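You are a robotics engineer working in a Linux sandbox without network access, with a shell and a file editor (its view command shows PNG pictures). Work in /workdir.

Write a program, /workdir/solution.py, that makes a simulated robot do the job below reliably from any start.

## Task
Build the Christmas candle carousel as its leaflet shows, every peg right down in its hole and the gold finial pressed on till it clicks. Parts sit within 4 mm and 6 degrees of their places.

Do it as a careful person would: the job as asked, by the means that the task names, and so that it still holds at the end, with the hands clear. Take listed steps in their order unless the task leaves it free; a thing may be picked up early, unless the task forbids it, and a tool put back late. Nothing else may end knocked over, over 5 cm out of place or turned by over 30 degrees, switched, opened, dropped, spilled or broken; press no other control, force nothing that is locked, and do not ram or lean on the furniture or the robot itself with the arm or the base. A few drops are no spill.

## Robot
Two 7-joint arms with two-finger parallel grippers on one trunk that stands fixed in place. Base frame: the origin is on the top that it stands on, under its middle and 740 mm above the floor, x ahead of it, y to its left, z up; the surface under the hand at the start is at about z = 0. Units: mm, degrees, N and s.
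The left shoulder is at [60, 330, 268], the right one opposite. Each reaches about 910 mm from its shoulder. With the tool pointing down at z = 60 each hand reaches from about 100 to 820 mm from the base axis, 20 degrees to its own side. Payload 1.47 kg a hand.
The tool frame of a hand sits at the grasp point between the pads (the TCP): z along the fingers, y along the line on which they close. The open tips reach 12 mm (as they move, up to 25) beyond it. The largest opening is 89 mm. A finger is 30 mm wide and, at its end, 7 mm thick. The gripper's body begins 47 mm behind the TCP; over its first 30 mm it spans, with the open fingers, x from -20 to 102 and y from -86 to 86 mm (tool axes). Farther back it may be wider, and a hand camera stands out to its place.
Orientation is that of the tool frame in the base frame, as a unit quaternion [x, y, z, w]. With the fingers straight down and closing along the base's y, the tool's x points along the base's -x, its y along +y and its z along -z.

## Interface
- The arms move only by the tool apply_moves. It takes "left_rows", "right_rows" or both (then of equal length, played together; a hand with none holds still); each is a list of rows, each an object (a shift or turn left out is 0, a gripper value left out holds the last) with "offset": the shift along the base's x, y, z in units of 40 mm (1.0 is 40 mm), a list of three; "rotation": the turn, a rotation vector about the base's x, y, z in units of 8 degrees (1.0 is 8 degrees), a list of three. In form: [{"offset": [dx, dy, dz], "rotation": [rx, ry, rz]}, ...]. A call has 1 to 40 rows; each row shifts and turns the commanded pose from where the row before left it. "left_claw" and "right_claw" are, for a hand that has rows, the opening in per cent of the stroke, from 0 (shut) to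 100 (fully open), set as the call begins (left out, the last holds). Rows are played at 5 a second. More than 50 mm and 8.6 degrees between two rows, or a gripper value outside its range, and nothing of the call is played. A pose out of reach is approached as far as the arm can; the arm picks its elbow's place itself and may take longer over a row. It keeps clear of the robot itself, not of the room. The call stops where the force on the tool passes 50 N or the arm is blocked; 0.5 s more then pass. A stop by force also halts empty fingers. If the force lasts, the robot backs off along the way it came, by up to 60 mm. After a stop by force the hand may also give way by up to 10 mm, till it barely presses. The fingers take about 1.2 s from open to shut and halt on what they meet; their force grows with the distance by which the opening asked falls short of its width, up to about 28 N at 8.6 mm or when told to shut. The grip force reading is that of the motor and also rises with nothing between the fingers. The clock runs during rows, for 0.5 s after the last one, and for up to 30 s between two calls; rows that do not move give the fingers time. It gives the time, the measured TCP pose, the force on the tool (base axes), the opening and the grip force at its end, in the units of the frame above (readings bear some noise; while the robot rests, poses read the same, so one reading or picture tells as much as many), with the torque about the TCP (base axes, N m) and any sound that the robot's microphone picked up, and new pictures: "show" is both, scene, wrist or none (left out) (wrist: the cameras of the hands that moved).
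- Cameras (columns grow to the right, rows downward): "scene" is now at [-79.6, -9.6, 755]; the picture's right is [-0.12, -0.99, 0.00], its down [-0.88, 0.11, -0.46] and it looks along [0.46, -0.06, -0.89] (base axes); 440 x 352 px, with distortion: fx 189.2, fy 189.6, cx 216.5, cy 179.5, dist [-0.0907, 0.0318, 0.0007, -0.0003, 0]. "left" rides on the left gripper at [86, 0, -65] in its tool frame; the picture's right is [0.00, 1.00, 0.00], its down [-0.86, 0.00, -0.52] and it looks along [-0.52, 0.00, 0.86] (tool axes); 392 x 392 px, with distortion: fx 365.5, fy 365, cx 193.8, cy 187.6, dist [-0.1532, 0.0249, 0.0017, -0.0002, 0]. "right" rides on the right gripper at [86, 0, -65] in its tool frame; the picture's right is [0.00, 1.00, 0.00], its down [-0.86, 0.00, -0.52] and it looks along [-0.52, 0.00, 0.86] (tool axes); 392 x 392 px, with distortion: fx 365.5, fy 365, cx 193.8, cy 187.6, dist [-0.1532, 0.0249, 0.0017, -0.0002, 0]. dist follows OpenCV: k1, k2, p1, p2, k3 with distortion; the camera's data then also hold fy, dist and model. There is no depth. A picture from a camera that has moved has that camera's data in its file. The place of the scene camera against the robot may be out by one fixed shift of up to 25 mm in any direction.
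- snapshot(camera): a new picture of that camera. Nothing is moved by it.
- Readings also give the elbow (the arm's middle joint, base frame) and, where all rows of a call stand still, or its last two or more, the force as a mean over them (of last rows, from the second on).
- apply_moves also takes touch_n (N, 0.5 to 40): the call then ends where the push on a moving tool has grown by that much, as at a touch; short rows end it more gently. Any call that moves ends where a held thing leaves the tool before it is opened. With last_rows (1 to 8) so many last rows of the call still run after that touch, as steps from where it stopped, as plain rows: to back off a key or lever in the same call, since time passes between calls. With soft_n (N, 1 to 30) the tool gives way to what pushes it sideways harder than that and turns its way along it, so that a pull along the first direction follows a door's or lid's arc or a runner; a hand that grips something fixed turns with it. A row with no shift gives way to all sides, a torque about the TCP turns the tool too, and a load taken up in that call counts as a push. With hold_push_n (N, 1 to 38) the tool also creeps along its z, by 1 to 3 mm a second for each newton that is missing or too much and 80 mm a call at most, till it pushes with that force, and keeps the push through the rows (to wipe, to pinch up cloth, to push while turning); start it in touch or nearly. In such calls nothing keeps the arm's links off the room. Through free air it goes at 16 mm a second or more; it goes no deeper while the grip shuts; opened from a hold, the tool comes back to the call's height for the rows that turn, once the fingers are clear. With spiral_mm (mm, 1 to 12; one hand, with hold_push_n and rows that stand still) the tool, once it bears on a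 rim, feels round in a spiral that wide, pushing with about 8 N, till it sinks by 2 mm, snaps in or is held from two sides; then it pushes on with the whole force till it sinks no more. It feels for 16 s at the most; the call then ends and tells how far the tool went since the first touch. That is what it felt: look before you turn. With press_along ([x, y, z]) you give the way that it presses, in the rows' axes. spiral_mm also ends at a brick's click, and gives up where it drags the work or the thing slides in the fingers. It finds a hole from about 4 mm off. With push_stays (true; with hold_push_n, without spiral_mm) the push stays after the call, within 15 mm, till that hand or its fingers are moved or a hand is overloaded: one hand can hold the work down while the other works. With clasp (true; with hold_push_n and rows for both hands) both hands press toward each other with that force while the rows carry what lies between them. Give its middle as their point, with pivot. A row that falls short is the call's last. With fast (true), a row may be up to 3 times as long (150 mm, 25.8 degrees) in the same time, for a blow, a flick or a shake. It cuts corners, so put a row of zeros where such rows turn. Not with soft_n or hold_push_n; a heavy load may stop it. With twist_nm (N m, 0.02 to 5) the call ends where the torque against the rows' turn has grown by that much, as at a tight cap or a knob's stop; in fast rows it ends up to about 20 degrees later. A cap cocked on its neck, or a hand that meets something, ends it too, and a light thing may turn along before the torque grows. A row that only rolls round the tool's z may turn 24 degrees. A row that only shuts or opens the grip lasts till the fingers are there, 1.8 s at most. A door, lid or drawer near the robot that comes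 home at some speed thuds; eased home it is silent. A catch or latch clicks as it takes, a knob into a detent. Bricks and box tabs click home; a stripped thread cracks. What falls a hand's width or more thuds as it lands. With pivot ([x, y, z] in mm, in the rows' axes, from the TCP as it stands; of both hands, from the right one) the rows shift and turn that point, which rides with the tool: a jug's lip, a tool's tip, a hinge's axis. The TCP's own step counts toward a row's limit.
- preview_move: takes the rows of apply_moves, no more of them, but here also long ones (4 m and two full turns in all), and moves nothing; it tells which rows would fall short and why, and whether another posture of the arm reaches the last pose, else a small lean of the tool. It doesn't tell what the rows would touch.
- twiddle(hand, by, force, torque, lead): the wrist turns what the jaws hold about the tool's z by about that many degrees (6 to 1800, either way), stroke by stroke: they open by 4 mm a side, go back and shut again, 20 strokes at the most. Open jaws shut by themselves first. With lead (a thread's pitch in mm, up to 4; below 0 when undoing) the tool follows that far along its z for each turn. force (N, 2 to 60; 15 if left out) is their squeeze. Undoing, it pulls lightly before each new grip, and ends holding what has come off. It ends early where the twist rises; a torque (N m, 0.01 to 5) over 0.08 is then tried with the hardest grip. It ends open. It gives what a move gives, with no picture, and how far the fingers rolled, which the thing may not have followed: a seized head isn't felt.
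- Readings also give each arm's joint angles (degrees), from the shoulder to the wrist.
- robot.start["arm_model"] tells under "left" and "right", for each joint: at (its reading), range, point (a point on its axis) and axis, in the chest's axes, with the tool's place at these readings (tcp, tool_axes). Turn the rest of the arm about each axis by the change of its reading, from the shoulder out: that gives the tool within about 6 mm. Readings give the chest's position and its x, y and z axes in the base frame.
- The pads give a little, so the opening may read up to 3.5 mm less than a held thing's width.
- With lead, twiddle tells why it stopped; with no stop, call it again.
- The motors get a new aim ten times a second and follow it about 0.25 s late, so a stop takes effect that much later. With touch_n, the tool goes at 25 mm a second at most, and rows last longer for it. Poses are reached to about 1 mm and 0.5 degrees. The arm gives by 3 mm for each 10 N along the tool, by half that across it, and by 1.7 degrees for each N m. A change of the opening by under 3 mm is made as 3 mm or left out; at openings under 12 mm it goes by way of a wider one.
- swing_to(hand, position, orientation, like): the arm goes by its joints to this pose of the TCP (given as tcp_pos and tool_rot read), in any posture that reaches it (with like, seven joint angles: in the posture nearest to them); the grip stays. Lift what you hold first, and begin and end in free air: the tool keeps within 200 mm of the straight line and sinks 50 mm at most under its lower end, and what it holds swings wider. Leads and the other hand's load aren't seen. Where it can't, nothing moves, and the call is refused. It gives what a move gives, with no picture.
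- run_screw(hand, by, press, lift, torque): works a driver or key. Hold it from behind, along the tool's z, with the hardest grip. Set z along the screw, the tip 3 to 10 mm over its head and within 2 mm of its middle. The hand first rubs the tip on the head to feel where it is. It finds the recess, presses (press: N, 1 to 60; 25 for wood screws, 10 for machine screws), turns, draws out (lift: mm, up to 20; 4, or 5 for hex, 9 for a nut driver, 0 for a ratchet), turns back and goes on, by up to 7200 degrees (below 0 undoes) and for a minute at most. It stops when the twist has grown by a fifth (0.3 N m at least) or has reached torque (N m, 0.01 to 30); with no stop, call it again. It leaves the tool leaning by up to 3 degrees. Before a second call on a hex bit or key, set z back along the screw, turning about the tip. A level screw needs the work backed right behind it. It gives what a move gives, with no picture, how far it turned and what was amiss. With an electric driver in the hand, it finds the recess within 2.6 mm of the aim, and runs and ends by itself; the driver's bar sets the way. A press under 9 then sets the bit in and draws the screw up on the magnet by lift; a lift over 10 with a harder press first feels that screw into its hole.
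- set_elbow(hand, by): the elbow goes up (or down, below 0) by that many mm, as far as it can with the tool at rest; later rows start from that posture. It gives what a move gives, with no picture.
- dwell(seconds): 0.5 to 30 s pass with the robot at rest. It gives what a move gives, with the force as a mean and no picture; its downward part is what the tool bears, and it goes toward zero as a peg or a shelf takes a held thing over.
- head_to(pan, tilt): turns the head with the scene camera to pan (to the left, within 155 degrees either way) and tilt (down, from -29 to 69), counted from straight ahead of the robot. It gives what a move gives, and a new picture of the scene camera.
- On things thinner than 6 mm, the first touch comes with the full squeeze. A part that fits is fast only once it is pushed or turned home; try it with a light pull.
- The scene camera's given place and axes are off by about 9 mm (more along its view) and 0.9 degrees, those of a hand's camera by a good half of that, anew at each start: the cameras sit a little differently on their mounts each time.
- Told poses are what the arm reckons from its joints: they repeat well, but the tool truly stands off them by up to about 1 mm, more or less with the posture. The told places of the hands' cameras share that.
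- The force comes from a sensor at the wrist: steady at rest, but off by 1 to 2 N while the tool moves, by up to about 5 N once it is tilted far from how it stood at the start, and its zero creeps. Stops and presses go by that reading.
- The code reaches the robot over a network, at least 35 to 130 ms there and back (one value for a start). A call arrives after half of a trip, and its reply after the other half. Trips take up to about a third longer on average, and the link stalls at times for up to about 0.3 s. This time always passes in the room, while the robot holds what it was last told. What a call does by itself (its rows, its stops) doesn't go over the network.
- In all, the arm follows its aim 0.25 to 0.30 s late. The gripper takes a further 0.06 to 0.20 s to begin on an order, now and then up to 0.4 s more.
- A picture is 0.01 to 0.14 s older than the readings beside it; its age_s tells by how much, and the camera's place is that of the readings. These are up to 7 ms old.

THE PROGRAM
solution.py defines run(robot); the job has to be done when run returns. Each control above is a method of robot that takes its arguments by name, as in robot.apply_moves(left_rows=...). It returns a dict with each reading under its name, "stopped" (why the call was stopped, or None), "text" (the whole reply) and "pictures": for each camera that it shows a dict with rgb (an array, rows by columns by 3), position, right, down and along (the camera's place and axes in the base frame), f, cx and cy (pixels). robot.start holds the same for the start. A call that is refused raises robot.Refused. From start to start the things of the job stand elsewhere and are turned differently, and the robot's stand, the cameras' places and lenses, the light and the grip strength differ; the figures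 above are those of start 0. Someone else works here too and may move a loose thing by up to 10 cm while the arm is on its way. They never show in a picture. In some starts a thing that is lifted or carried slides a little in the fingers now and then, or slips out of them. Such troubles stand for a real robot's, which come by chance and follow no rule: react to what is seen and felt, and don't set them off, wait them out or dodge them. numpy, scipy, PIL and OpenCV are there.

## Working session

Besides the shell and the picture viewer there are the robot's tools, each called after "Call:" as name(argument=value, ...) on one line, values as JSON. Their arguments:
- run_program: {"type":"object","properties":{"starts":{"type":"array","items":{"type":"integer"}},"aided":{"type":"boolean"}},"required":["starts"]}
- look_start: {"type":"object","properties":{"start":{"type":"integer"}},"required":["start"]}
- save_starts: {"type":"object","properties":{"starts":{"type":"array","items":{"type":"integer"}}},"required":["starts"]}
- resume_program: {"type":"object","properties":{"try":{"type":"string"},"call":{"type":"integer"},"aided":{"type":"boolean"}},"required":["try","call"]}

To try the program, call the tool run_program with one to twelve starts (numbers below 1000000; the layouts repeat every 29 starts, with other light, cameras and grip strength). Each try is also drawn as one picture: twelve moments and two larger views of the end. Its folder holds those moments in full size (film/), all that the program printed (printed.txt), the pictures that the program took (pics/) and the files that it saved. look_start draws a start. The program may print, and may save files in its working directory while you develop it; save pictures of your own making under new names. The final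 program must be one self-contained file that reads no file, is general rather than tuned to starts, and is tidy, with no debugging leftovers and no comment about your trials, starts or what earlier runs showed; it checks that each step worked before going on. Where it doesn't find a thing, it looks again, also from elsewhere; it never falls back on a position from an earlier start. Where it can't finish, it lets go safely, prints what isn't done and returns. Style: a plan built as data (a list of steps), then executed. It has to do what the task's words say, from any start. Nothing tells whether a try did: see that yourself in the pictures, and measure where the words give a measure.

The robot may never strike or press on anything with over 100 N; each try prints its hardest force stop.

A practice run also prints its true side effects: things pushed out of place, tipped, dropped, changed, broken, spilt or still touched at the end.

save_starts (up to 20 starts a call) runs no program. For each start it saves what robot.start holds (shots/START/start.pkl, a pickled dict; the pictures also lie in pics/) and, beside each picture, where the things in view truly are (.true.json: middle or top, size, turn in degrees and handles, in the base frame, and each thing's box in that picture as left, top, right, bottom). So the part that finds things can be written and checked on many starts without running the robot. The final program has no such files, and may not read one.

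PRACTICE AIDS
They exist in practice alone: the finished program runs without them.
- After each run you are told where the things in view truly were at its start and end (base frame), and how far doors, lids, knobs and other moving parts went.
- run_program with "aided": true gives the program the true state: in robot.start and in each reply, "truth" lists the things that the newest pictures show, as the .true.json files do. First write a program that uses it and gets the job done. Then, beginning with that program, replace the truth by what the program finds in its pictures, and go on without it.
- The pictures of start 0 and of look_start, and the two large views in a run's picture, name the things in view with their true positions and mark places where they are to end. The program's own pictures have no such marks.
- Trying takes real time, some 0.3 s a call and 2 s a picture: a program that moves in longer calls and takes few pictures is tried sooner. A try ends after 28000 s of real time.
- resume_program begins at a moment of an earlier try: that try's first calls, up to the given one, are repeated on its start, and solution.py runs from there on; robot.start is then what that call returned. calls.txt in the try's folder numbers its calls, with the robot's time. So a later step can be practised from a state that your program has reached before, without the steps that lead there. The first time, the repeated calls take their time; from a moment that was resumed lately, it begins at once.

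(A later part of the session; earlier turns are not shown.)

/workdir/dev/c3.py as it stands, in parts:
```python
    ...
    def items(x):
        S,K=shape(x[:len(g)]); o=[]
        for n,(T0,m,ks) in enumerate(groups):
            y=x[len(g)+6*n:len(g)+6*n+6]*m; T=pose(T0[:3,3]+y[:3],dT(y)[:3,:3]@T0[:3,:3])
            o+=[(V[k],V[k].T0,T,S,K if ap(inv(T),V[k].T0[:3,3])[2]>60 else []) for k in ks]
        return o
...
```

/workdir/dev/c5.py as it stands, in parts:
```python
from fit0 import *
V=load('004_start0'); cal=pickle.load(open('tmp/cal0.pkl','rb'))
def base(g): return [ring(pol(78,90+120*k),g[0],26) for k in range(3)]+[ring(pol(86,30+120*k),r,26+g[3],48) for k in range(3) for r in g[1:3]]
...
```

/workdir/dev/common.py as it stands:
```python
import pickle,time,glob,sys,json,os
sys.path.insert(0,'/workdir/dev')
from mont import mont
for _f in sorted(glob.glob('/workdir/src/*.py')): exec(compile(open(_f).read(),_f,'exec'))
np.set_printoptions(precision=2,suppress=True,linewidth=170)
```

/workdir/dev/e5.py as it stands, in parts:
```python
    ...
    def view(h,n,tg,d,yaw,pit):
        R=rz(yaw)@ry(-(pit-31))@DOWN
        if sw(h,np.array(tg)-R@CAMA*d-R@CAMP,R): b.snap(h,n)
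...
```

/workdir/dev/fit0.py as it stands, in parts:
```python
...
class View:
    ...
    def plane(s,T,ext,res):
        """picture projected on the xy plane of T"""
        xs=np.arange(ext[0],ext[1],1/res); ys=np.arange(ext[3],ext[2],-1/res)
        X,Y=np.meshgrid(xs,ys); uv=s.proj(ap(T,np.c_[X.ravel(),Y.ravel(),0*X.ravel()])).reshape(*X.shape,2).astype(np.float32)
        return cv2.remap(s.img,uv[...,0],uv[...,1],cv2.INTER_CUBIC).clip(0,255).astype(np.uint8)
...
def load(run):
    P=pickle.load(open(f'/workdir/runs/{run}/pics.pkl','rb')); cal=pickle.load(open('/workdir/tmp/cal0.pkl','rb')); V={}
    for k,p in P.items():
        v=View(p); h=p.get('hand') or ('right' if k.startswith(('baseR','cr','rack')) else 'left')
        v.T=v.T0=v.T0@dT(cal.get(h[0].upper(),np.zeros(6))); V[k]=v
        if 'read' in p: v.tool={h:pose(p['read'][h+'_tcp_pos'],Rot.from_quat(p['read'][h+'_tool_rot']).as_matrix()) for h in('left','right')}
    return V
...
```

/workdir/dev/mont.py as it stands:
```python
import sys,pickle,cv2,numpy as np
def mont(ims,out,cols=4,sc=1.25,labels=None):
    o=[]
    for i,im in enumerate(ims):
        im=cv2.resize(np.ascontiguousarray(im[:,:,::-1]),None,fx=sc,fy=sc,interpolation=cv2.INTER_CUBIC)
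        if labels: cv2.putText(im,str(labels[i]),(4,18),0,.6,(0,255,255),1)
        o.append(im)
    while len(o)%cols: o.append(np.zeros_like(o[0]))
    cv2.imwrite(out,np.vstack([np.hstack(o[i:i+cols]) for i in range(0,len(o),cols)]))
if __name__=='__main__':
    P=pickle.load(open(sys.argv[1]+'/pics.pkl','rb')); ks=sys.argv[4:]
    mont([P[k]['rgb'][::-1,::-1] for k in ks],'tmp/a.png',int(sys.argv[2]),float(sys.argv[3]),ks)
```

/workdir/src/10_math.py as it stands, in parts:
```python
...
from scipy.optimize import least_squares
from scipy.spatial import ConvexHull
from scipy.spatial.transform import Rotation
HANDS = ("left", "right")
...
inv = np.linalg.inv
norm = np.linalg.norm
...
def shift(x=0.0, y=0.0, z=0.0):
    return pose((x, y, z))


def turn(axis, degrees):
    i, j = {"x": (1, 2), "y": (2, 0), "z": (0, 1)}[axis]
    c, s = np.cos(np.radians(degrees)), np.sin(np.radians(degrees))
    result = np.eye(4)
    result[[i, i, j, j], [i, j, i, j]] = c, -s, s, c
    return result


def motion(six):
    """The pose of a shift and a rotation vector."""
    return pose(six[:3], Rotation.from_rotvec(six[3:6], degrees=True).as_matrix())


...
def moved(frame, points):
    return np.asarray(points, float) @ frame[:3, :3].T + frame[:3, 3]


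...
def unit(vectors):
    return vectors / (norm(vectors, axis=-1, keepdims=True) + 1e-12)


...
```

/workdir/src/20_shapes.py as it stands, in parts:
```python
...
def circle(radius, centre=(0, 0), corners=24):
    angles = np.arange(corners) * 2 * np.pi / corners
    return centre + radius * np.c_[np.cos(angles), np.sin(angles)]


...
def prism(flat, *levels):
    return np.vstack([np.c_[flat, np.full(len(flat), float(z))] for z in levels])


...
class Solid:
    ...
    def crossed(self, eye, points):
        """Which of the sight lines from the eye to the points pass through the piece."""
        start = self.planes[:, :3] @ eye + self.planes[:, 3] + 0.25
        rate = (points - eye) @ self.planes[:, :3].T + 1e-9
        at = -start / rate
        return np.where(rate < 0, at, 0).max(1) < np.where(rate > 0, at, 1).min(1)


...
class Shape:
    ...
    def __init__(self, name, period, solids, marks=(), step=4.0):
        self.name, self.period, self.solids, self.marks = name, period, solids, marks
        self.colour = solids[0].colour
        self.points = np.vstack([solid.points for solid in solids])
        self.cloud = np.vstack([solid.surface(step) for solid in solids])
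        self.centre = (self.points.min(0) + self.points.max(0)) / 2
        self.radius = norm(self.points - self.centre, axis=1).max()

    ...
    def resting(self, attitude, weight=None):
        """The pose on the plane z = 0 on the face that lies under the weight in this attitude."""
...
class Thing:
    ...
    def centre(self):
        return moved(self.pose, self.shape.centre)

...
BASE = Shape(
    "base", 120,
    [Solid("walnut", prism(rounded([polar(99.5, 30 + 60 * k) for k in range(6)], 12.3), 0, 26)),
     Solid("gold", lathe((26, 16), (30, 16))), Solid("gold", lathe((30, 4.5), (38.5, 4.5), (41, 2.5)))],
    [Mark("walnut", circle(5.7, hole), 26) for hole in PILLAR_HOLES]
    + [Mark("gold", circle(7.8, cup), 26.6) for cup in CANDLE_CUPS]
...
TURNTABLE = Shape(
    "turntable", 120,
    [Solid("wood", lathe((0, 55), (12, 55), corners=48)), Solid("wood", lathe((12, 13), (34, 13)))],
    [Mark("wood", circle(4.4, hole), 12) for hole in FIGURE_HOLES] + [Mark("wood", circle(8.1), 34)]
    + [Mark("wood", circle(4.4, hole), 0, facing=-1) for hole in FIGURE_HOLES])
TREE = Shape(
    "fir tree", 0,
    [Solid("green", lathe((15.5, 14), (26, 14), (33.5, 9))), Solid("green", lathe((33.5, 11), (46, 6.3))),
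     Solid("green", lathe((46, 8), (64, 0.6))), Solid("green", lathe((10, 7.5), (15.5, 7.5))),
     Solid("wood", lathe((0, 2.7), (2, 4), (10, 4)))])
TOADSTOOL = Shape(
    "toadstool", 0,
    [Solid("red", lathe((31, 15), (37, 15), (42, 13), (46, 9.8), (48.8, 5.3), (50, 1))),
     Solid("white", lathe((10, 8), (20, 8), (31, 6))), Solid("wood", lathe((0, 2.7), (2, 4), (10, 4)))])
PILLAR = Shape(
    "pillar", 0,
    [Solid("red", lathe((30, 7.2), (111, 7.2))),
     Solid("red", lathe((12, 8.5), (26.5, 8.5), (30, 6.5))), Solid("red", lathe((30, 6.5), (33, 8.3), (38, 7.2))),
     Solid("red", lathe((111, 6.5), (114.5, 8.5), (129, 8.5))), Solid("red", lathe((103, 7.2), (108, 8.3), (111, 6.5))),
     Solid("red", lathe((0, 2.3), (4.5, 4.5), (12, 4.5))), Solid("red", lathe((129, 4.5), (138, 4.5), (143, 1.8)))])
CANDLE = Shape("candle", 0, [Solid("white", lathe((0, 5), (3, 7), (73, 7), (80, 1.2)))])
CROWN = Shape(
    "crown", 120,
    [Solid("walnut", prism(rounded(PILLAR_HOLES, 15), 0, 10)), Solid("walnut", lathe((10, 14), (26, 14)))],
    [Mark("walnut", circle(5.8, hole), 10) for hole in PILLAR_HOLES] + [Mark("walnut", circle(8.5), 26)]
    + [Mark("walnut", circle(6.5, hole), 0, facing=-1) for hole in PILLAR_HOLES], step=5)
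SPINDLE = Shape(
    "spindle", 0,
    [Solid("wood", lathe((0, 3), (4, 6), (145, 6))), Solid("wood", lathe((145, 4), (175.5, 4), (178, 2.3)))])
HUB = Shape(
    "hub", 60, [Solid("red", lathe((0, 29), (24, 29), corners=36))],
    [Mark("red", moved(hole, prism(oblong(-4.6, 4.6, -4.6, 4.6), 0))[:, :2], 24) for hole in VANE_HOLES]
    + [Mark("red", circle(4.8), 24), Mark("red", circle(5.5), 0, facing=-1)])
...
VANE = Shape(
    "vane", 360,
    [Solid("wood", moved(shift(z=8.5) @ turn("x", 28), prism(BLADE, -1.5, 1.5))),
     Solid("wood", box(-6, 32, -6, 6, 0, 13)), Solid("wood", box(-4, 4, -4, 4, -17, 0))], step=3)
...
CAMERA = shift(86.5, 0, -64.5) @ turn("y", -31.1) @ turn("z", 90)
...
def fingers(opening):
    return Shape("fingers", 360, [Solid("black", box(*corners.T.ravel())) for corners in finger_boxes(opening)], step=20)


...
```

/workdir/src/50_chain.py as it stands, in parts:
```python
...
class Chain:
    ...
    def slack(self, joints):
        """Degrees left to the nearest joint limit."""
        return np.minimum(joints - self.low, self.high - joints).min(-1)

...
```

View /workdir/start0/pics/000_scene.png

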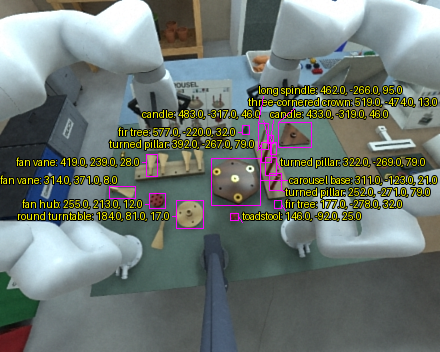

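```bash
cd /workdir && cat dev/e5.py dev/e3.py; cat shots/0/pics/000_scene.true.json | python3 -c "
import json,sys
d=json.load(sys.stdin)
print(type(d))
for t in (d if isinstance(d,list) else d['things']): print(t)
"; python3 dev/mont.py runs/008_start0 4 1.0 Ls0 Ls1 Ls2 Ls3 Rs0 Rs1 Rs2 Rs3 Lc0 Lc1 Lc2 Lc3
```

```text
def best(c,T,q0):
    Q=c.postures(T); Q=Q[(c.slack(Q)>8)&(Q[:,5]>0)&(np.abs(Q[:,2])<100)]
    if not len(Q): return None
    L=c.links(Q); e=L[:,3,:3,:3]@c.points[3]+L[:,3,:3,3]
    return Q[np.argmin(-e[:,2]/100+((Q[:,[0,2,4,6]]/175)**4).sum(1)+np.abs(Q-q0).max(1)/200)]
def run(robot):
    b=Bot(robot); np.set_printoptions(precision=1,suppress=True,linewidth=160)
    C={h:Chain(robot.start['arm_model'][h],np.array(robot.start['chest position'])) for h in HANDS}
    def J(h): return np.array(b.last[h+'_joint angles'])
    def sw(h,p,R,q=None):
        q=best(C[h],pose(p,R),J(h)) if q is None else q
        if q is None: print('no ik',p); return
        try: b.swing(h,p,R,like=list(map(float,q)))
        except robot.Refused as e: print('refused',e); return
        if b.last['stopped']: print(b.last['stopped'])
        return True
    def view(h,n,tg,d,yaw,pit):
        R=rz(yaw)@ry(-(pit-31))@DOWN
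        if sw(h,np.array(tg)-R@CAMA*d-R@CAMP,R): b.snap(h,n)
    park=lambda h:sw(h,[290,470*SIDE[h],430],rz(30*SIDE[h])@DOWN)
    B=np.array(robot.start['truth'][0]['centre']); by=B[1]
    for h in HANDS:
        p=b.pose(h)[0]; b.go(h,[min(p[0],380),p[1],420],DOWN)
    for h in sorted(HANDS,key=lambda h:-b.pose(h)[0][1]*SIDE[h]): park(h)
    r=robot.head_to(pan=0,tilt=64); b.pics['scene']=dict(r['pictures']['scene'],hand='scene',read={k:v for k,v in r.items() if k not in('pictures','truth')})
    for h in HANDS:
        s=SIDE[h]; H=h[0].upper()
        view(h,H+'s0',[190,570*s,0],520,40*s,8)
        view(h,H+'s1',[420,by+(380 if s>0 else -330),0],540,10*s,15)
        view(h,H+'s2',[420,by+(110 if s>0 else -80),0],540,0,15)
        view(h,H+'s3',[190,130*s,0],520,0,-5)
        for i,(yaw,z) in enumerate(((-20,250),(70,250),(160,250))):
            if sw(h,[B[0],B[1],z+10],rz(yaw*s)@DOWN): b.snap(h,f'{H}c{i}')
        view(h,H+'c3',B,420,60*s,31)
        park(h)
    if by==-123:
        for h in HANDS:
            o=OTHER[h]; s=SIDE[h]
            for n,q in (('a',[90,0,0,25,0,30,0]),('b',[0,0,0,25,0,30,0])):
                T=C[h].tool_at(np.array(q,float)); sw(h,T[:3,3],T[:3,:3],q)
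                view(o,f'arm{h}{n}',[60,330*s,520],950,97*s,90)
            park(o); park(h)
    b.save()
def run(robot):
    b=Bot(robot)
    S=np.array([350,-200,380.])
    b.go('right',S,DOWN)
    b.view('left','g0',S+[-20,0,90],420,-90,90)
    print(robot.snapshot(camera='right')['text'])
    b.go('right',S,rz(90)@DOWN); b.snap('left','g1')
    b.grip('right',30); b.snap('left','g2')
    print(b.last['text'])
    b.view('left','g3',S+[0,0,20],200,-90,90)
    b.grip('right',0); b.snap('left','g4');b.snap('right','g4r')
    print(b.last['text'])
    b.grip('right',100); b.snap('left','g5')
    b.go('right',S,DOWN,claw=0); b.snap('left','g6')
    for n,p,mid in (('pillar',[391.5,-267,135],56),('candle',[482.5,-317,80],34),('spindle',[461.5,-266,160],65),('tree',[576.5,-220,42],10),('toad',[146,-92,52],27),('crown',[518.5,-474,37],25)):
        p=np.array(p,float)
        b.go('right',[p[0],p[1],300],DOWN,claw=50); b.go('right',p+[0,0,60],DOWN); b.go('right',p,DOWN,step=15)
        w=b.grip('right',0); print(n,w,b.last['right_finger_force'],b.last['right_force'])
        b.go('right',p+[0,0,30],DOWN,step=10); b.go('right',[p[0],p[1],380],DOWN)
        q=S+[0,-60 if n in('pillar','spindle') else 0,20+mid]
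        if n=='crown': q+=[0,-40,45]
        b.go('right',q,DOWN); b.snap('left',n+'A'); b.snap('right',n+'H'); print(b.last['right_force'])
        b.go('right',q,rz(90)@DOWN); b.snap('left',n+'B')
        b.go('right',[p[0],p[1],380],DOWN); b.go('right',p+[0,0,30],DOWN); b.go('right',p,DOWN,step=5,touch_n=6)
        b.grip('right',50); b.go('right',[p[0],p[1],300],DOWN)
    S=np.array([350,200,380.])
    b.go('left',S,DOWN)
    b.go('right',[350,-100,380],DOWN)
    b.view('right','h0',S+[0,0,20],200,90,90)
    for n,p,mid,yaw in (('tt',[184,81,42],65,0),('hub',[255,213,24],50,-30),('vane',[388,239,52],20,0)):
        p=np.array(p,float); D=rz(yaw)@DOWN
        b.go('left',[p[0],p[1],300],D,claw=100 if n=='hub' else 50); b.go('left',p+[0,0,60],D); b.go('left',p,D,step=15,touch_n=6)
        w=b.grip('left',0); print(n,w,b.last['left_finger_force'],b.last['left_force'])
        b.go('left',p+[0,0,30],D,step=10); b.go('left',[p[0],p[1],380],D)
        q=S+[0,0,20+mid]
        b.go('left',q,DOWN); b.snap('right',n+'A'); b.snap('left',n+'H'); print(b.last['left_force'])
        b.go('left',q+[0,0,30],rz(-70)@DOWN); b.snap('right',n+'B')
        b.go('left',[p[0],p[1],380],D); b.go('left',p+[0,0,30],D); b.go('left',p,D,step=5,touch_n=6)
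        b.grip('left',100 if n=='hub' else 50); b.go('left',[p[0],p[1],300],D)
    b.save()
<class 'dict'>
{'name': 'carousel base', 'centre': [311.0, -123.0, 21.0], 'size': [197.0, 224.0, 41.0], 'yaw': -91.0, 'tilt': 0, 'foot_top_z': [0.0, 41.0], 'box': [211, 158, 260, 205]}
{'name': 'round turntable', 'centre': [184.0, 81.0, 17.0], 'size': [110.0, 110.0, 34.0], 'yaw': -72.0, 'tilt': 0, 'foot_top_z': [0.0, 34.0], 'box': [176, 200, 203, 228]}
{'name': 'toadstool', 'centre': [146.0, -92.0, 25.0], 'size': [30.0, 30.0, 50.0], 'yaw': -112.0, 'tilt': 0, 'foot_top_z': [0.0, 50.0], 'box': [230, 213, 238, 220]}
{'name': 'fir tree', 'centre': [177.0, -278.0, 32.0], 'size': [28.0, 28.0, 64.0], 'yaw': -31.0, 'tilt': 0, 'foot_top_z': [0.0, 64.0], 'box': [274, 200, 281, 208]}
{'name': 'fir tree', 'centre': [577.0, -220.0, 32.0], 'size': [28.0, 28.0, 64.0], 'yaw': 21.0, 'tilt': 0, 'foot_top_z': [0.0, 64.0], 'box': [242, 125, 249, 134]}
{'name': 'turned pillar', 'centre': [252.0, -271.0, 79.0], 'size': [17.0, 17.0, 143.0], 'yaw': -89.0, 'tilt': 0, 'foot_top_z': [7.0, 150.0], 'box': [269, 173, 281, 190]}
{'name': 'turned pillar', 'centre': [322.0, -269.0, 79.0], 'size': [17.0, 17.0, 143.0], 'yaw': -89.0, 'tilt': 0, 'foot_top_z': [7.0, 150.0], 'box': [265, 157, 276, 175]}
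{'name': 'turned pillar', 'centre': [392.0, -267.0, 79.0], 'size': [17.0, 17.0, 143.0], 'yaw': -89.0, 'tilt': 0, 'foot_top_z': [7.0, 150.0], 'box': [261, 142, 271, 162]}
{'name': 'candle', 'centre': [383.0, -320.0, 46.0], 'size': [14.0, 14.0, 80.0], 'yaw': -89.0, 'tilt': 0, 'foot_top_z': [6.0, 86.0]}
{'name': 'candle', 'centre': [433.0, -319.0, 46.0], 'size': [14.0, 14.0, 80.0], 'yaw': -89.0, 'tilt': 0, 'foot_top_z': [6.0, 86.0], 'box': [270, 142, 276, 154]}
{'name': 'candle', 'centre': [483.0, -317.0, 46.0], 'size': [14.0, 14.0, 80.0], 'yaw': -89.0, 'tilt': 0, 'foot_top_z': [6.0, 86.0], 'box': [267, 135, 273, 143]}
{'name': 'three-cornered crown', 'centre': [519.0, -474.0, 13.0], 'size': [165.0, 147.0, 26.0], 'yaw': 149.0, 'tilt': 0, 'foot_top_z': [0.0, 26.0], 'box': [278, 122, 311, 147]}
{'name': 'long spindle', 'centre': [462.0, -266.0, 95.0], 'size': [12.0, 12.0, 178.0], 'yaw': -89.0, 'tilt': 0, 'foot_top_z': [6.0, 184.0], 'box': [258, 123, 268, 149]}
{'name': 'fan hub', 'centre': [255.0, 213.0, 12.0], 'size': [58.0, 58.0, 24.0], 'yaw': 169.0, 'tilt': 0, 'foot_top_z': [0.0, 24.0], 'box': [149, 193, 165, 208]}
{'name': 'fan vane', 'centre': [314.0, 371.0, 8.0], 'size': [107.0, 43.0, 40.0], 'yaw': -107.0, 'tilt': 31, 'foot_top_z': [-32.0, 47.0], 'box': [109, 186, 135, 198]}
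{'name': 'fan vane', 'centre': [419.0, 239.0, 28.0], 'size': [107.0, 43.0, 40.0], 'yaw': 0.0, 'tilt': 0, 'foot_top_z': [8.0, 48.0], 'box': [146, 154, 157, 176]}
```

View /workdir/tmp/a.png

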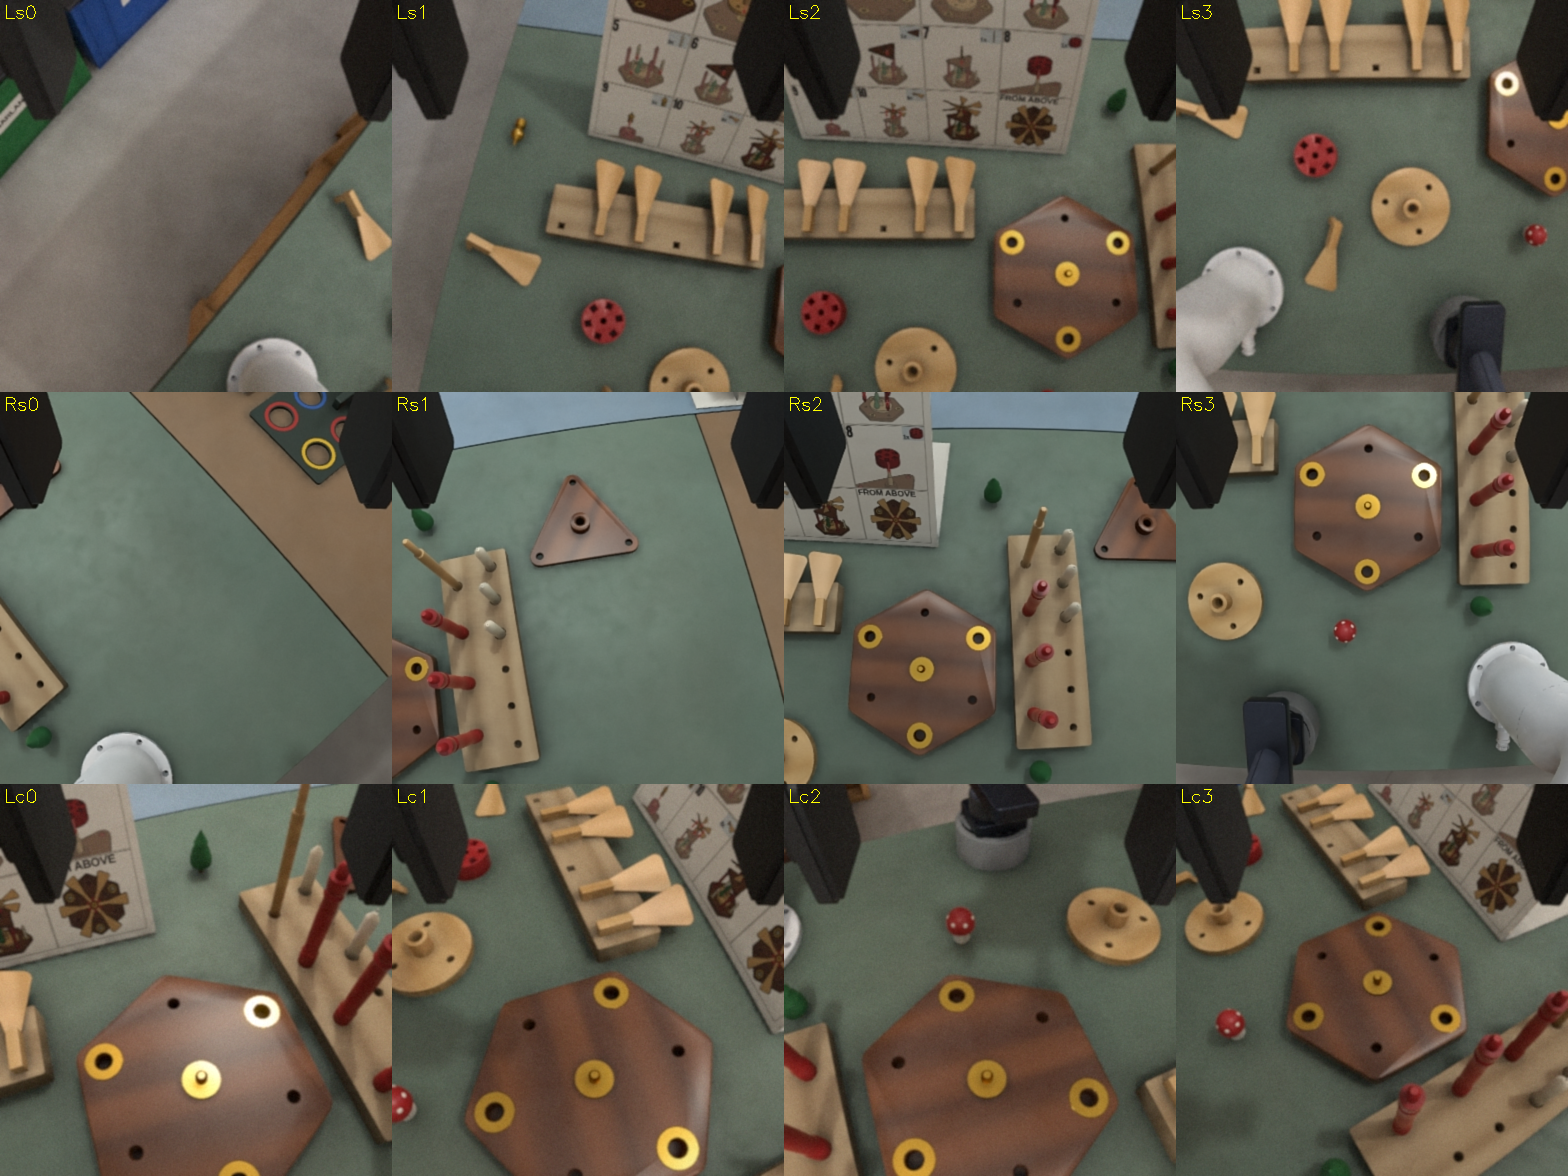

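```bash
cd /workdir && cat > src/30_vision.py <<'EOF'


# ---------------------------------------------------------------- pictures

OPPONENT = np.array([(0.3, 0.3, 0.3), (1.0, -1.0, 0.0), (0.0, 0.7, -0.7)], np.float32)


class View:
    """A picture, straightened to that of a pinhole camera. The mount corrects the camera's told place."""

    def __init__(self, picture, mount, in_front=()):
        rgb = np.asarray(picture["rgb"], np.float32)
        self.focal = float(picture["f"])
        self.size = np.array(rgb.shape[1::-1]) + 48
        self.middle = self.size / 2
        lens = np.array([(self.focal, 0, picture["cx"]), (0, picture.get("fy", self.focal), picture["cy"]), (0, 0, 1)])
        pinhole = np.array([(self.focal, 0, self.middle[0]), (0, self.focal, self.middle[1]), (0, 0, 1)])
        columns, rows = cv2.initUndistortRectifyMap(
            lens, np.array(picture.get("dist", np.zeros(5)), float), None, pinhole, self.size, cv2.CV_32FC1)
        self.image = cv2.remap(rgb, columns, rows, cv2.INTER_CUBIC, borderMode=cv2.BORDER_REPLICATE)
        self.valid = (columns > 3) & (columns < rgb.shape[1] - 4) & (rows > 3) & (rows < rgb.shape[0] - 4)
        axes = Rotation.from_matrix(np.array([picture[key] for key in ("right", "down", "along")]).T)
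        self.told = pose(picture["position"], axes.as_matrix())
        self.mount, self.in_front = mount, list(in_front)

    @property
    def pose(self):
        return self.told @ self.mount

    def pixels(self, points, frame=np.eye(4)):
        seen = moved(inv(self.pose) @ frame, points)
        return seen[..., :2] / np.maximum(seen[..., 2:], 5) * self.focal + self.middle

    def point_at(self, pixel, height):
        """Where the sight line through a pixel meets a level plane."""
        camera = self.pose
        ray = camera[:3, :3] @ np.r_[(pixel - self.middle) / self.focal, 1]
        return camera[:3, 3] + ray * (height - camera[2, 3]) / min(ray[2], -0.05)

    def scale_at(self, point):
        """Pixels for each mm."""
        return self.focal / max(moved(inv(self.pose), point)[2], 40)

    def shows(self, points, things):
        """Which points lie in the picture and are hidden by none of the things."""
        camera = self.pose
        column, row = np.clip(self.pixels(points).round().astype(int), 0, self.size - 1).T
        shown = self.valid[row, column] & ((points - camera[:3, 3]) @ camera[:3, 2] > 30)
        rays = unit(points - camera[:3, 3])
        for thing in [*things, *self.in_front]:
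            towards = thing.centre - camera[:3, 3]
            near = np.flatnonzero(shown & (towards @ towards - (rays @ towards) ** 2 < thing.shape.radius ** 2))
            if len(near):
                inside = inv(thing.pose)
                eye, ends = moved(inside, camera[:3, 3]), moved(inside, points[near])
                for solid in thing.shape.solids:
                    shown[near[solid.crossed(eye, ends)]] = False
        return shown

    def silhouettes(self, shape, frame):
        """For each solid, which of its points make its outline, and their pixels."""
        found = []
        for flat in np.split(self.pixels(shape.points, frame), shape.splits):
            corners = cv2.convexHull(flat.astype(np.float32), returnPoints=False)[:, 0]
            found.append((corners, flat[corners]))
        return found


def sampled(image, pixels):
    pixels = np.float32(pixels)
    return cv2.remap(image, pixels[..., 0], pixels[..., 1], cv2.INTER_LINEAR, borderMode=cv2.BORDER_REPLICATE)


def outward(loop):
    """The outward normals of a closed line's sides."""
    sides = np.roll(loop, -1, axis=0) - loop
    normals = unit(sides[:, ::-1] * (1, -1))
    return normals * np.sign((normals * (loop - loop.mean(0))).sum())


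def along_loop(view, frame, loop, spacing):
    """Points of a closed line at even steps in the picture, and its outward normals there."""
    flat = view.pixels(loop, frame)
    lengths = norm(np.roll(flat, -1, axis=0) - flat, axis=1) + 1e-9
    starts = np.r_[0, np.cumsum(lengths)]
    count = int(np.clip(starts[-1] / spacing, 8, 160))
    at = (np.arange(count) + 0.5) * starts[-1] / count
    side = np.searchsorted(starts, at) - 1
    share = ((at - starts[side]) / lengths[side])[:, None]
    return moved(frame, loop[side] * (1 - share) + np.roll(loop, -1, axis=0)[side] * share), outward(flat)[side]


def outline(view, shape, frame, others):
    """Where the picture should show edges of the thing: points in space and normals in the picture."""
    points, normals = [], []
    eye = moved(inv(frame), view.pose[:3, 3])
    for mark in shape.marks:
        if (eye[2] - mark.level) * mark.facing > 0.2 * norm(eye):
            at, away = along_loop(view, frame, prism(mark.flat, mark.level), 1.5 if mark.hole else 3.0)
            points.append(at)
            normals.append(-away if mark.hole else away)
    marked = cKDTree(view.pixels(np.vstack(points))) if points else None
    silhouettes = view.silhouettes(shape, frame)
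    sides = [(outward(flat), flat) for _, flat in silhouettes]
    for solid, (corners, _) in zip(shape.solids, silhouettes):
        at, away = along_loop(view, frame, solid.points[corners], 2.5)
        flat = view.pixels(at)
        keep = marked.query(flat)[0] > 4 if marked else np.ones(len(at), bool)
        for neighbour, (facing, corner) in zip(shape.solids, sides):
            if neighbour is not solid and neighbour.colour == solid.colour:
                keep &= ((flat + away) @ facing.T - (facing * corner).sum(1)).max(1) > 0.5
        points.append(at[keep])
        normals.append(away[keep])
    points, normals = np.vstack(points), np.vstack(normals)
    keep = view.shows(points, [Thing(shape, frame), *others])
    return points[keep], normals[keep]


class Edges:
    """The contrast that a picture has along the normals of a thing's outline, out to some pixels either way."""

    def __init__(self, view, shape, frame, others, hinge, spread, least):
        points, normals = outline(view, shape, frame, others)
        self.count = len(points)
        if self.count < 8:
            return
        camera = view.pose
        seen = moved(inv(camera), points)
        pull = np.c_[normals, -(normals * seen[:, :2]).sum(1) / seen[:, 2]] * view.focal / seen[:, 2:]
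        pull = pull @ camera[:3, :3].T @ hinge[:3, :3]
        self.slope = np.c_[pull, np.radians(np.cross(moved(inv(hinge), points), pull)), np.ones(self.count)]
        self.slack = 0.7 + 0.25 * view.focal / seen[:, 2]
        self.reach = np.ceil(np.clip(2.2 * norm(self.slope[:, :6] * spread, axis=1).max(), least, 60))
        steps = np.arange(-self.reach - 1, self.reach + 1.1, 0.5)
        across = view.pixels(points)[:, None] + normals[:, None] * steps[:, None]
        tangents = (normals[:, ::-1] * (1, -1))[:, None]
        before, middle, after = (sampled(view.image, across + k * tangents) @ OPPONENT.T for k in (-1, 0, 1))
        mean = (before + middle + after) / 3
        step, sideways = norm(mean[:, 4:] - mean[:, :-4], axis=2), norm((after - before)[:, 2:-2], axis=2)
        peak = np.pad((step[:, 1:-1] > step[:, :-2]) & (step[:, 1:-1] >= step[:, 2:]), ((0, 0), (1, 1)))
        self.merit = peak * step ** 2 / (step ** 2 + sideways ** 2 + 5.0 ** 2)
        lower, higher = np.roll(step, 1, axis=1), np.roll(step, -1, axis=1)
        self.offset = steps[2:-2] + peak * 0.25 * (lower - higher) / np.minimum(lower - 2 * step + higher, -1e-6)
        self.weight = min(1.0, 60 / self.count)

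    def votes(self, changes, blur):
        """How much edge the outline would lie on after each of these small changes of the pose."""
        width = 2 * blur
        spread = cv2.GaussianBlur(np.float32(self.merit), (int(3 * width) * 2 + 1, 1), width) * 2.5 * width
        index = np.clip(np.round(2 * (changes @ self.slope[:, :6].T + self.reach)), 0, 4 * self.reach).astype(int)
        return np.minimum(spread, 1)[np.arange(self.count), index].sum(1) * self.weight

    def nearest(self, change, width):
        """For each point, the likeliest edge's offset and how well it agrees."""
        miss = (self.offset - (self.slope @ change)[:, None]) / (width * self.slack[:, None])
        agreement = self.merit * np.exp(-0.5 * miss ** 2)
        best = np.arange(self.count), agreement.argmax(1)
        return self.offset[best], agreement[best]


def fit(shape, guess, views, spread, others=(), hinge=None):
    """The pose near the guess whose outline lies best on the pictures' edges.

    The spread tells how far it may shift along and turn about the axes of the hinge.
    """
    hinge = pose(moved(guess, shape.centre)) if hinge is None else hinge
    spread, total = np.array(spread, float), np.zeros(7)
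    stiffness = np.diag(1 / np.r_[spread, 0.3] ** 2)
    frame, chance = guess, np.random.default_rng(0)
    for share, width in ((1.0, 2.0), (0.0, 1.5), (0.0, 1.0)):
        pivot = hinge @ shift(*total[:3])
        seen = [Edges(view, shape, frame, others, pivot, share * spread, 4 * width) for view in views]
        seen = [edges for edges in seen if edges.count >= 8]
        if not seen:
            break
        change = np.r_[np.zeros(6), total[6]]
        if share:
            best = np.zeros((1, 6))
            reach = max(edges.reach for edges in seen)
            for scatter in (1.0, 0.4, 0.2):
                tries = np.vstack([best, chance.choice(best, 400) + chance.normal(size=(400, 6)) * spread * scatter])
                votes = sum(edges.votes(tries, max(1.0, reach * scatter / 10)) for edges in seen)
                best = tries[np.argsort(0.3 * ((tries / spread) ** 2).sum(1) - votes)[:8]]
            change[:6] = best[0]
        total[6] = 0
        for _ in range(4):
            left, right = stiffness.copy(), -stiffness @ total
            for edges in seen:
                offset, agreement = edges.nearest(change, width)
                weighted = edges.slope.T * agreement * edges.weight / edges.slack ** 2
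                left, right = left + weighted @ edges.slope, right + weighted @ offset
            change = np.linalg.solve(left, right)
        total += change
        frame = pivot @ motion(change) @ inv(pivot) @ frame
    return frame


def edge_support(view, shape, frame, others):
    """The share of the outline that lies on edges, and how many of its points are in sight."""
    edges = Edges(view, shape, frame, others, frame, np.zeros(6), 4)
    return (edges.nearest(np.zeros(7), 1.0)[1].mean(), edges.count) if edges.count >= 8 else (0.0, 0)
EOF
python3 - <<'EOF'
import re
p='/workdir/src/10_math.py'; s=open(p).read(); s=s.replace("import ConvexHull","import ConvexHull, cKDTree"); open(p,'w').write(s)
p='/workdir/src/20_shapes.py'; s=open(p).read()
s=s.replace("""        self.cloud = np.vstack""","""        self.splits = np.cumsum([len(solid.points) for solid in solids])[:-1]
        self.cloud = np.vstack""")
open(p,'w').write(s)
EOF
cat >> dev/common.py <<'EOF'
def toolpose(read,h): return pose(read[h+'_tcp_pos'],Rotation.from_quat(read[h+'_tool_rot']).as_matrix())
def load(run,mounts=None):
    P=pickle.load(open(f'/workdir/runs/{run}/pics.pkl','rb')); V={}
    if mounts is None:
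        cal=pickle.load(open('/workdir/tmp/cal0.pkl','rb')); mounts={h:motion(cal[h[0].upper()]) for h in HANDS}; mounts['scene']=np.eye(4)
    for k,p in P.items():
        h=p.get('hand') or ('right' if k.startswith(('baseR','cr','rack')) else 'left')
        v=View(p,mounts[h]); v.hand=h; v.read=p.get('read')
        if h!='scene':
            v.tool=toolpose(v.read,h) if v.read else v.told@inv(CAMERA)
            v.in_front=[Thing(fingers(round(v.read[h+'_gripper_width']) if v.read else 89),v.tool)]
        V[k]=v
    return V,mounts
def draw(v,things,size=400,crop=True,others=(),gamma=.8,pad=10):
    uv=[v.pixels(outline(v,t.shape,t.pose,[o for o in list(others)+list(things) if o is not t])[0]) for t in things]
    al=np.vstack(uv+[np.zeros((0,2))])
    if crop and len(al): lo,hi=al.min(0),al.max(0); c=(lo+hi)/2; h=(hi-lo).max()/2+pad
    else: c=v.middle; h=v.size.max()/2-14
    sc=size/2/h*(1 if v.size[0]!=v.size[1] else -1)
    A=np.array([[sc,0,size/2-sc*c[0]],[0,sc,size/2-sc*c[1]]])
    im=(255*(cv2.warpAffine(v.image,A,(size,size),flags=cv2.INTER_CUBIC).clip(0,255)/255)**gamma).astype(np.uint8)
    for u,col in zip(uv,[(0,255,255),(255,0,255),(0,255,0),(80,120,255)]*20):
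        for p in u@A[:,:2].T+A[:,2]: cv2.circle(im,(int(p[0]*16),int(p[1]*16)),12,col,-1,cv2.LINE_AA,4)
    return im
def show(ims,cols=4,labels=None,out='/workdir/tmp/a.png'): mont(ims,out,cols,1,labels)
def desc(T): return np.r_[T[:3,3],Rotation.from_matrix(T[:3,:3]).as_euler('ZYX',degrees=True)].round(1)
NAMES={'carousel base':BASE,'round turntable':TURNTABLE,'toadstool':TOADSTOOL,'fir tree':TREE,'turned pillar':PILLAR,'candle':CANDLE,'three-cornered crown':CROWN,'long spindle':SPINDLE,'fan hub':HUB,'fan vane':VANE}
def truth(start):
    T={}
    for f in glob.glob(f'/workdir/shots/{start}/pics/*.true.json'):
        for t in json.load(open(f))['things']: T[(t['name'],tuple(t['centre']))]=t
    out=[]
    for t in T.values():
        s=NAMES.get(t['name'])
        if s and t['tilt']<3: out.append(Thing(s,shift(*t['centre'])@turn('z',t['yaw'])@shift(*-s.centre)))
    return out
EOF
cat > dev/v1.py <<'EOF'
from common import *
V,M=load('008_start0'); T=truth(0); ims=[]; L=[]
for t in T:
    vs=[v for k,v in V.items() if k!='scene' and v.shows(t.centre[None],[])[0]]
    t0=time.time(); o=[x for x in T if x is not t]
    F=fit(t.shape,t.pose,vs,(4,4,.5,.5,.5,5),o)
    sup=[edge_support(v,t.shape,F,o)[0] for v in vs]
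    print(t.shape.name,desc(t.pose),desc(F),np.array(sup),round(time.time()-t0,2))
    if t.shape.name not in L:
        v=max(vs,key=lambda v:v.scale_at(t.centre)); ims.append(draw(v,[Thing(t.shape,F)],300)); L.append(t.shape.name)
show(ims,5)
EOF
cd dev && python3 v1.py
```

```text
base [ 311.  -123.     0.5  -91.     0.     0. ] [ 309.8 -122.2   -0.8  -90.4   -0.    -0.3] [0.7  0.53 0.71 0.76 0.68 0.72 0.46 0.7  0.6  0.59 0.69] 0.29
turntable [184.  81.   0. -72.   0.   0.] [182.3  81.7  -0.4 -71.6  -0.4  -0.3] [0.74 0.76 0.78 0.74 0.72 0.39] 0.07
toadstool [ 146.  -92.    0. -112.    0.    0.] [ 146.3  -92.5    0.2 -112.6   -0.3    0.8] [0.47 0.67 0.77 0.81 0.56 0.79 0.79] 0.04
fir tree [ 177. -278.    0.  -31.    0.    0.] [ 177.  -277.6    0.5  -28.6    0.    -0.4] [0.28 0.79 0.59 0.5  0.69 0.78] 0.05
fir tree [ 577. -220.    0.   21.    0.    0.] [ 575.3 -217.7   -0.2   23.8    0.     0.3] [0.76 0.53 0.63 0.84 0.7  0.66] 0.05
pillar [ 252.  -271.     7.5  -89.     0.     0. ] [ 251.3 -269.7    7.2  -90.2   -0.    -0.3] [0.75 0.31 0.76 0.63 0.54 0.82 0.78 0.42 0.46] 0.11
pillar [ 322.  -269.     7.5  -89.     0.     0. ] [ 321.  -267.4    7.   -91.1   -0.    -0.2] [0.76 0.79 0.52 0.76 0.76 0.76 0.81 0.81 0.41 0.43] 0.13
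pillar [ 392.  -267.     7.5  -89.     0.     0. ] [ 390.9 -265.7    6.7  -89.2    0.1   -0.1] [0.74 0.81 0.68 0.79 0.69 0.82 0.8  0.38 0.42] 0.13
candle [ 383. -320.    6.  -89.    0.    0.] [ 382.9 -318.6    5.5  -92.2   -0.6    0.1] [0.57 0.43 0.53 0.65 0.6  0.62 0.27 0.23] 0.07
candle [ 433. -319.    6.  -89.    0.    0.] [ 433.3 -316.6    5.8  -86.6   -0.1    0.4] [0.59 0.54 0.54 0.48 0.5  0.56 0.3  0.32] 0.07
candle [ 483. -317.    6.  -89.    0.    0.] [ 481.8 -316.     6.   -92.    -0.3   -0.1] [0.67 0.49 0.6  0.49 0.5  0.67 0.69] 0.05
crown [ 529.  -457.3    0.   149.     0.     0. ] [ 527.4 -454.8   -0.5  149.9   -0.1   -0. ] [0.72 0.7  0.5  0.57 0.42 0.42] 0.09
spindle [ 462. -266.    6.  -89.    0.    0.] [ 460.9 -264.1    5.7  -90.3   -0.     0.1] [0.74 0.71 0.75 0.73 0.73 0.29 0.32] 0.07
hub [255. 213.   0. 169.   0.   0.] [254.2 213.5  -0.3 168.5  -0.2   0. ] [0.61 0.61 0.63 0.57] 0.05
vane [372.  239.   26.1   0.    0.    0. ] [370.8 239.7  26.8   0.3  -0.4  -0. ] [0.9  0.71 0.73 0.61 0.51] 0.04
```

View /workdir/tmp/a.png

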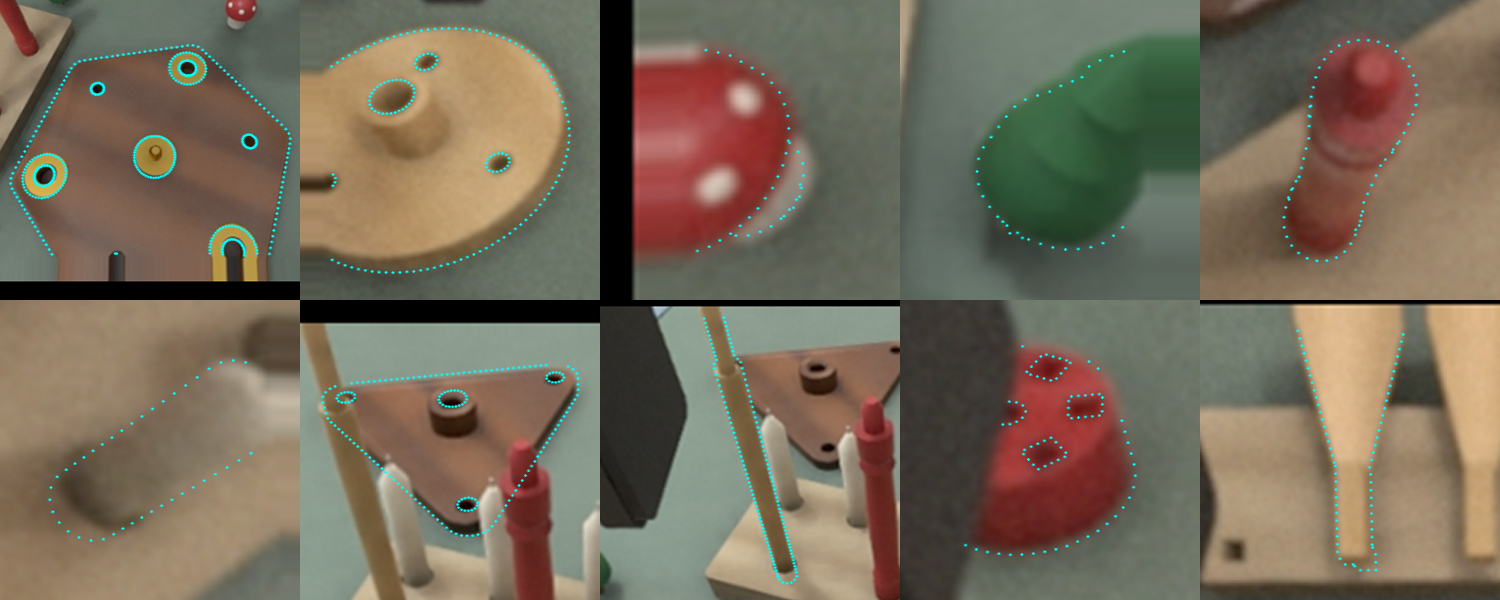

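```bash
cd /workdir/dev && cat > v2.py <<'EOF'
from common import *
V,M=load('008_start0'); W,_=load('004_start0')
v=V['Ls1']; p=v.point_at(np.array([392-127+24+3,392-130+24+8.]),10); print(p)
vs=[W[k] for k in W if k.startswith('fin')]
rest=FINIAL.resting(turn('y',90)); best=None
for yaw in range(0,360,20):
    F=shift(p[0],p[1])@turn('z',yaw)@shift(x=-23)@rest
    F=fit(FINIAL,F,vs,(8,8,.5,1,1,12)); F=fit(FINIAL,F,vs,(2,2,.5,3,3,4)); s=np.mean([edge_support(v,FINIAL,F,[])[0] for v in vs])
    if best is None or s>best[0]: best=(s,F)
s,F=best; print(s,F, moved(F,(0,0,25.5)))
show([draw(v,[Thing(FINIAL,F)],300) for v in vs],4)
print(pickle.load(open('/workdir/tmp/cal0.pkl','rb')))
for y in (239,185,77,23):
    F=fit(VANE,shift(371,y,26),[V[k] for k in('Ls1','Ls2','Ls3','Lc1','Lc3')],(4,4,1,2,2,4)); print(desc(F))
EOF
python3 v2.py
```

```text
[508.79 391.35  10.  ]
0.6722849425191987 [[ -0.11   0.    -0.99 527.68]
 [ -0.13  -0.99   0.01 389.61]
 [ -0.98   0.13   0.11   7.7 ]
 [  0.     0.     0.     1.  ]] [502.34 389.99  10.5 ]
{'L': array([ 3.17, -2.78, -0.29,  0.03,  0.25, -0.38]), 'R': array([ 0.19, -1.45,  6.07, -0.03, -0.07, -0.29])}
[370.6 239.8  26.5   0.   -1.2  -0.4]
[371.3 185.9  26.4   0.2  -0.8  -0.3]
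[372.2  78.1  25.7   0.2  -1.2   0.2]
[372.7  24.3  25.5   0.2  -0.9   0.6]
```

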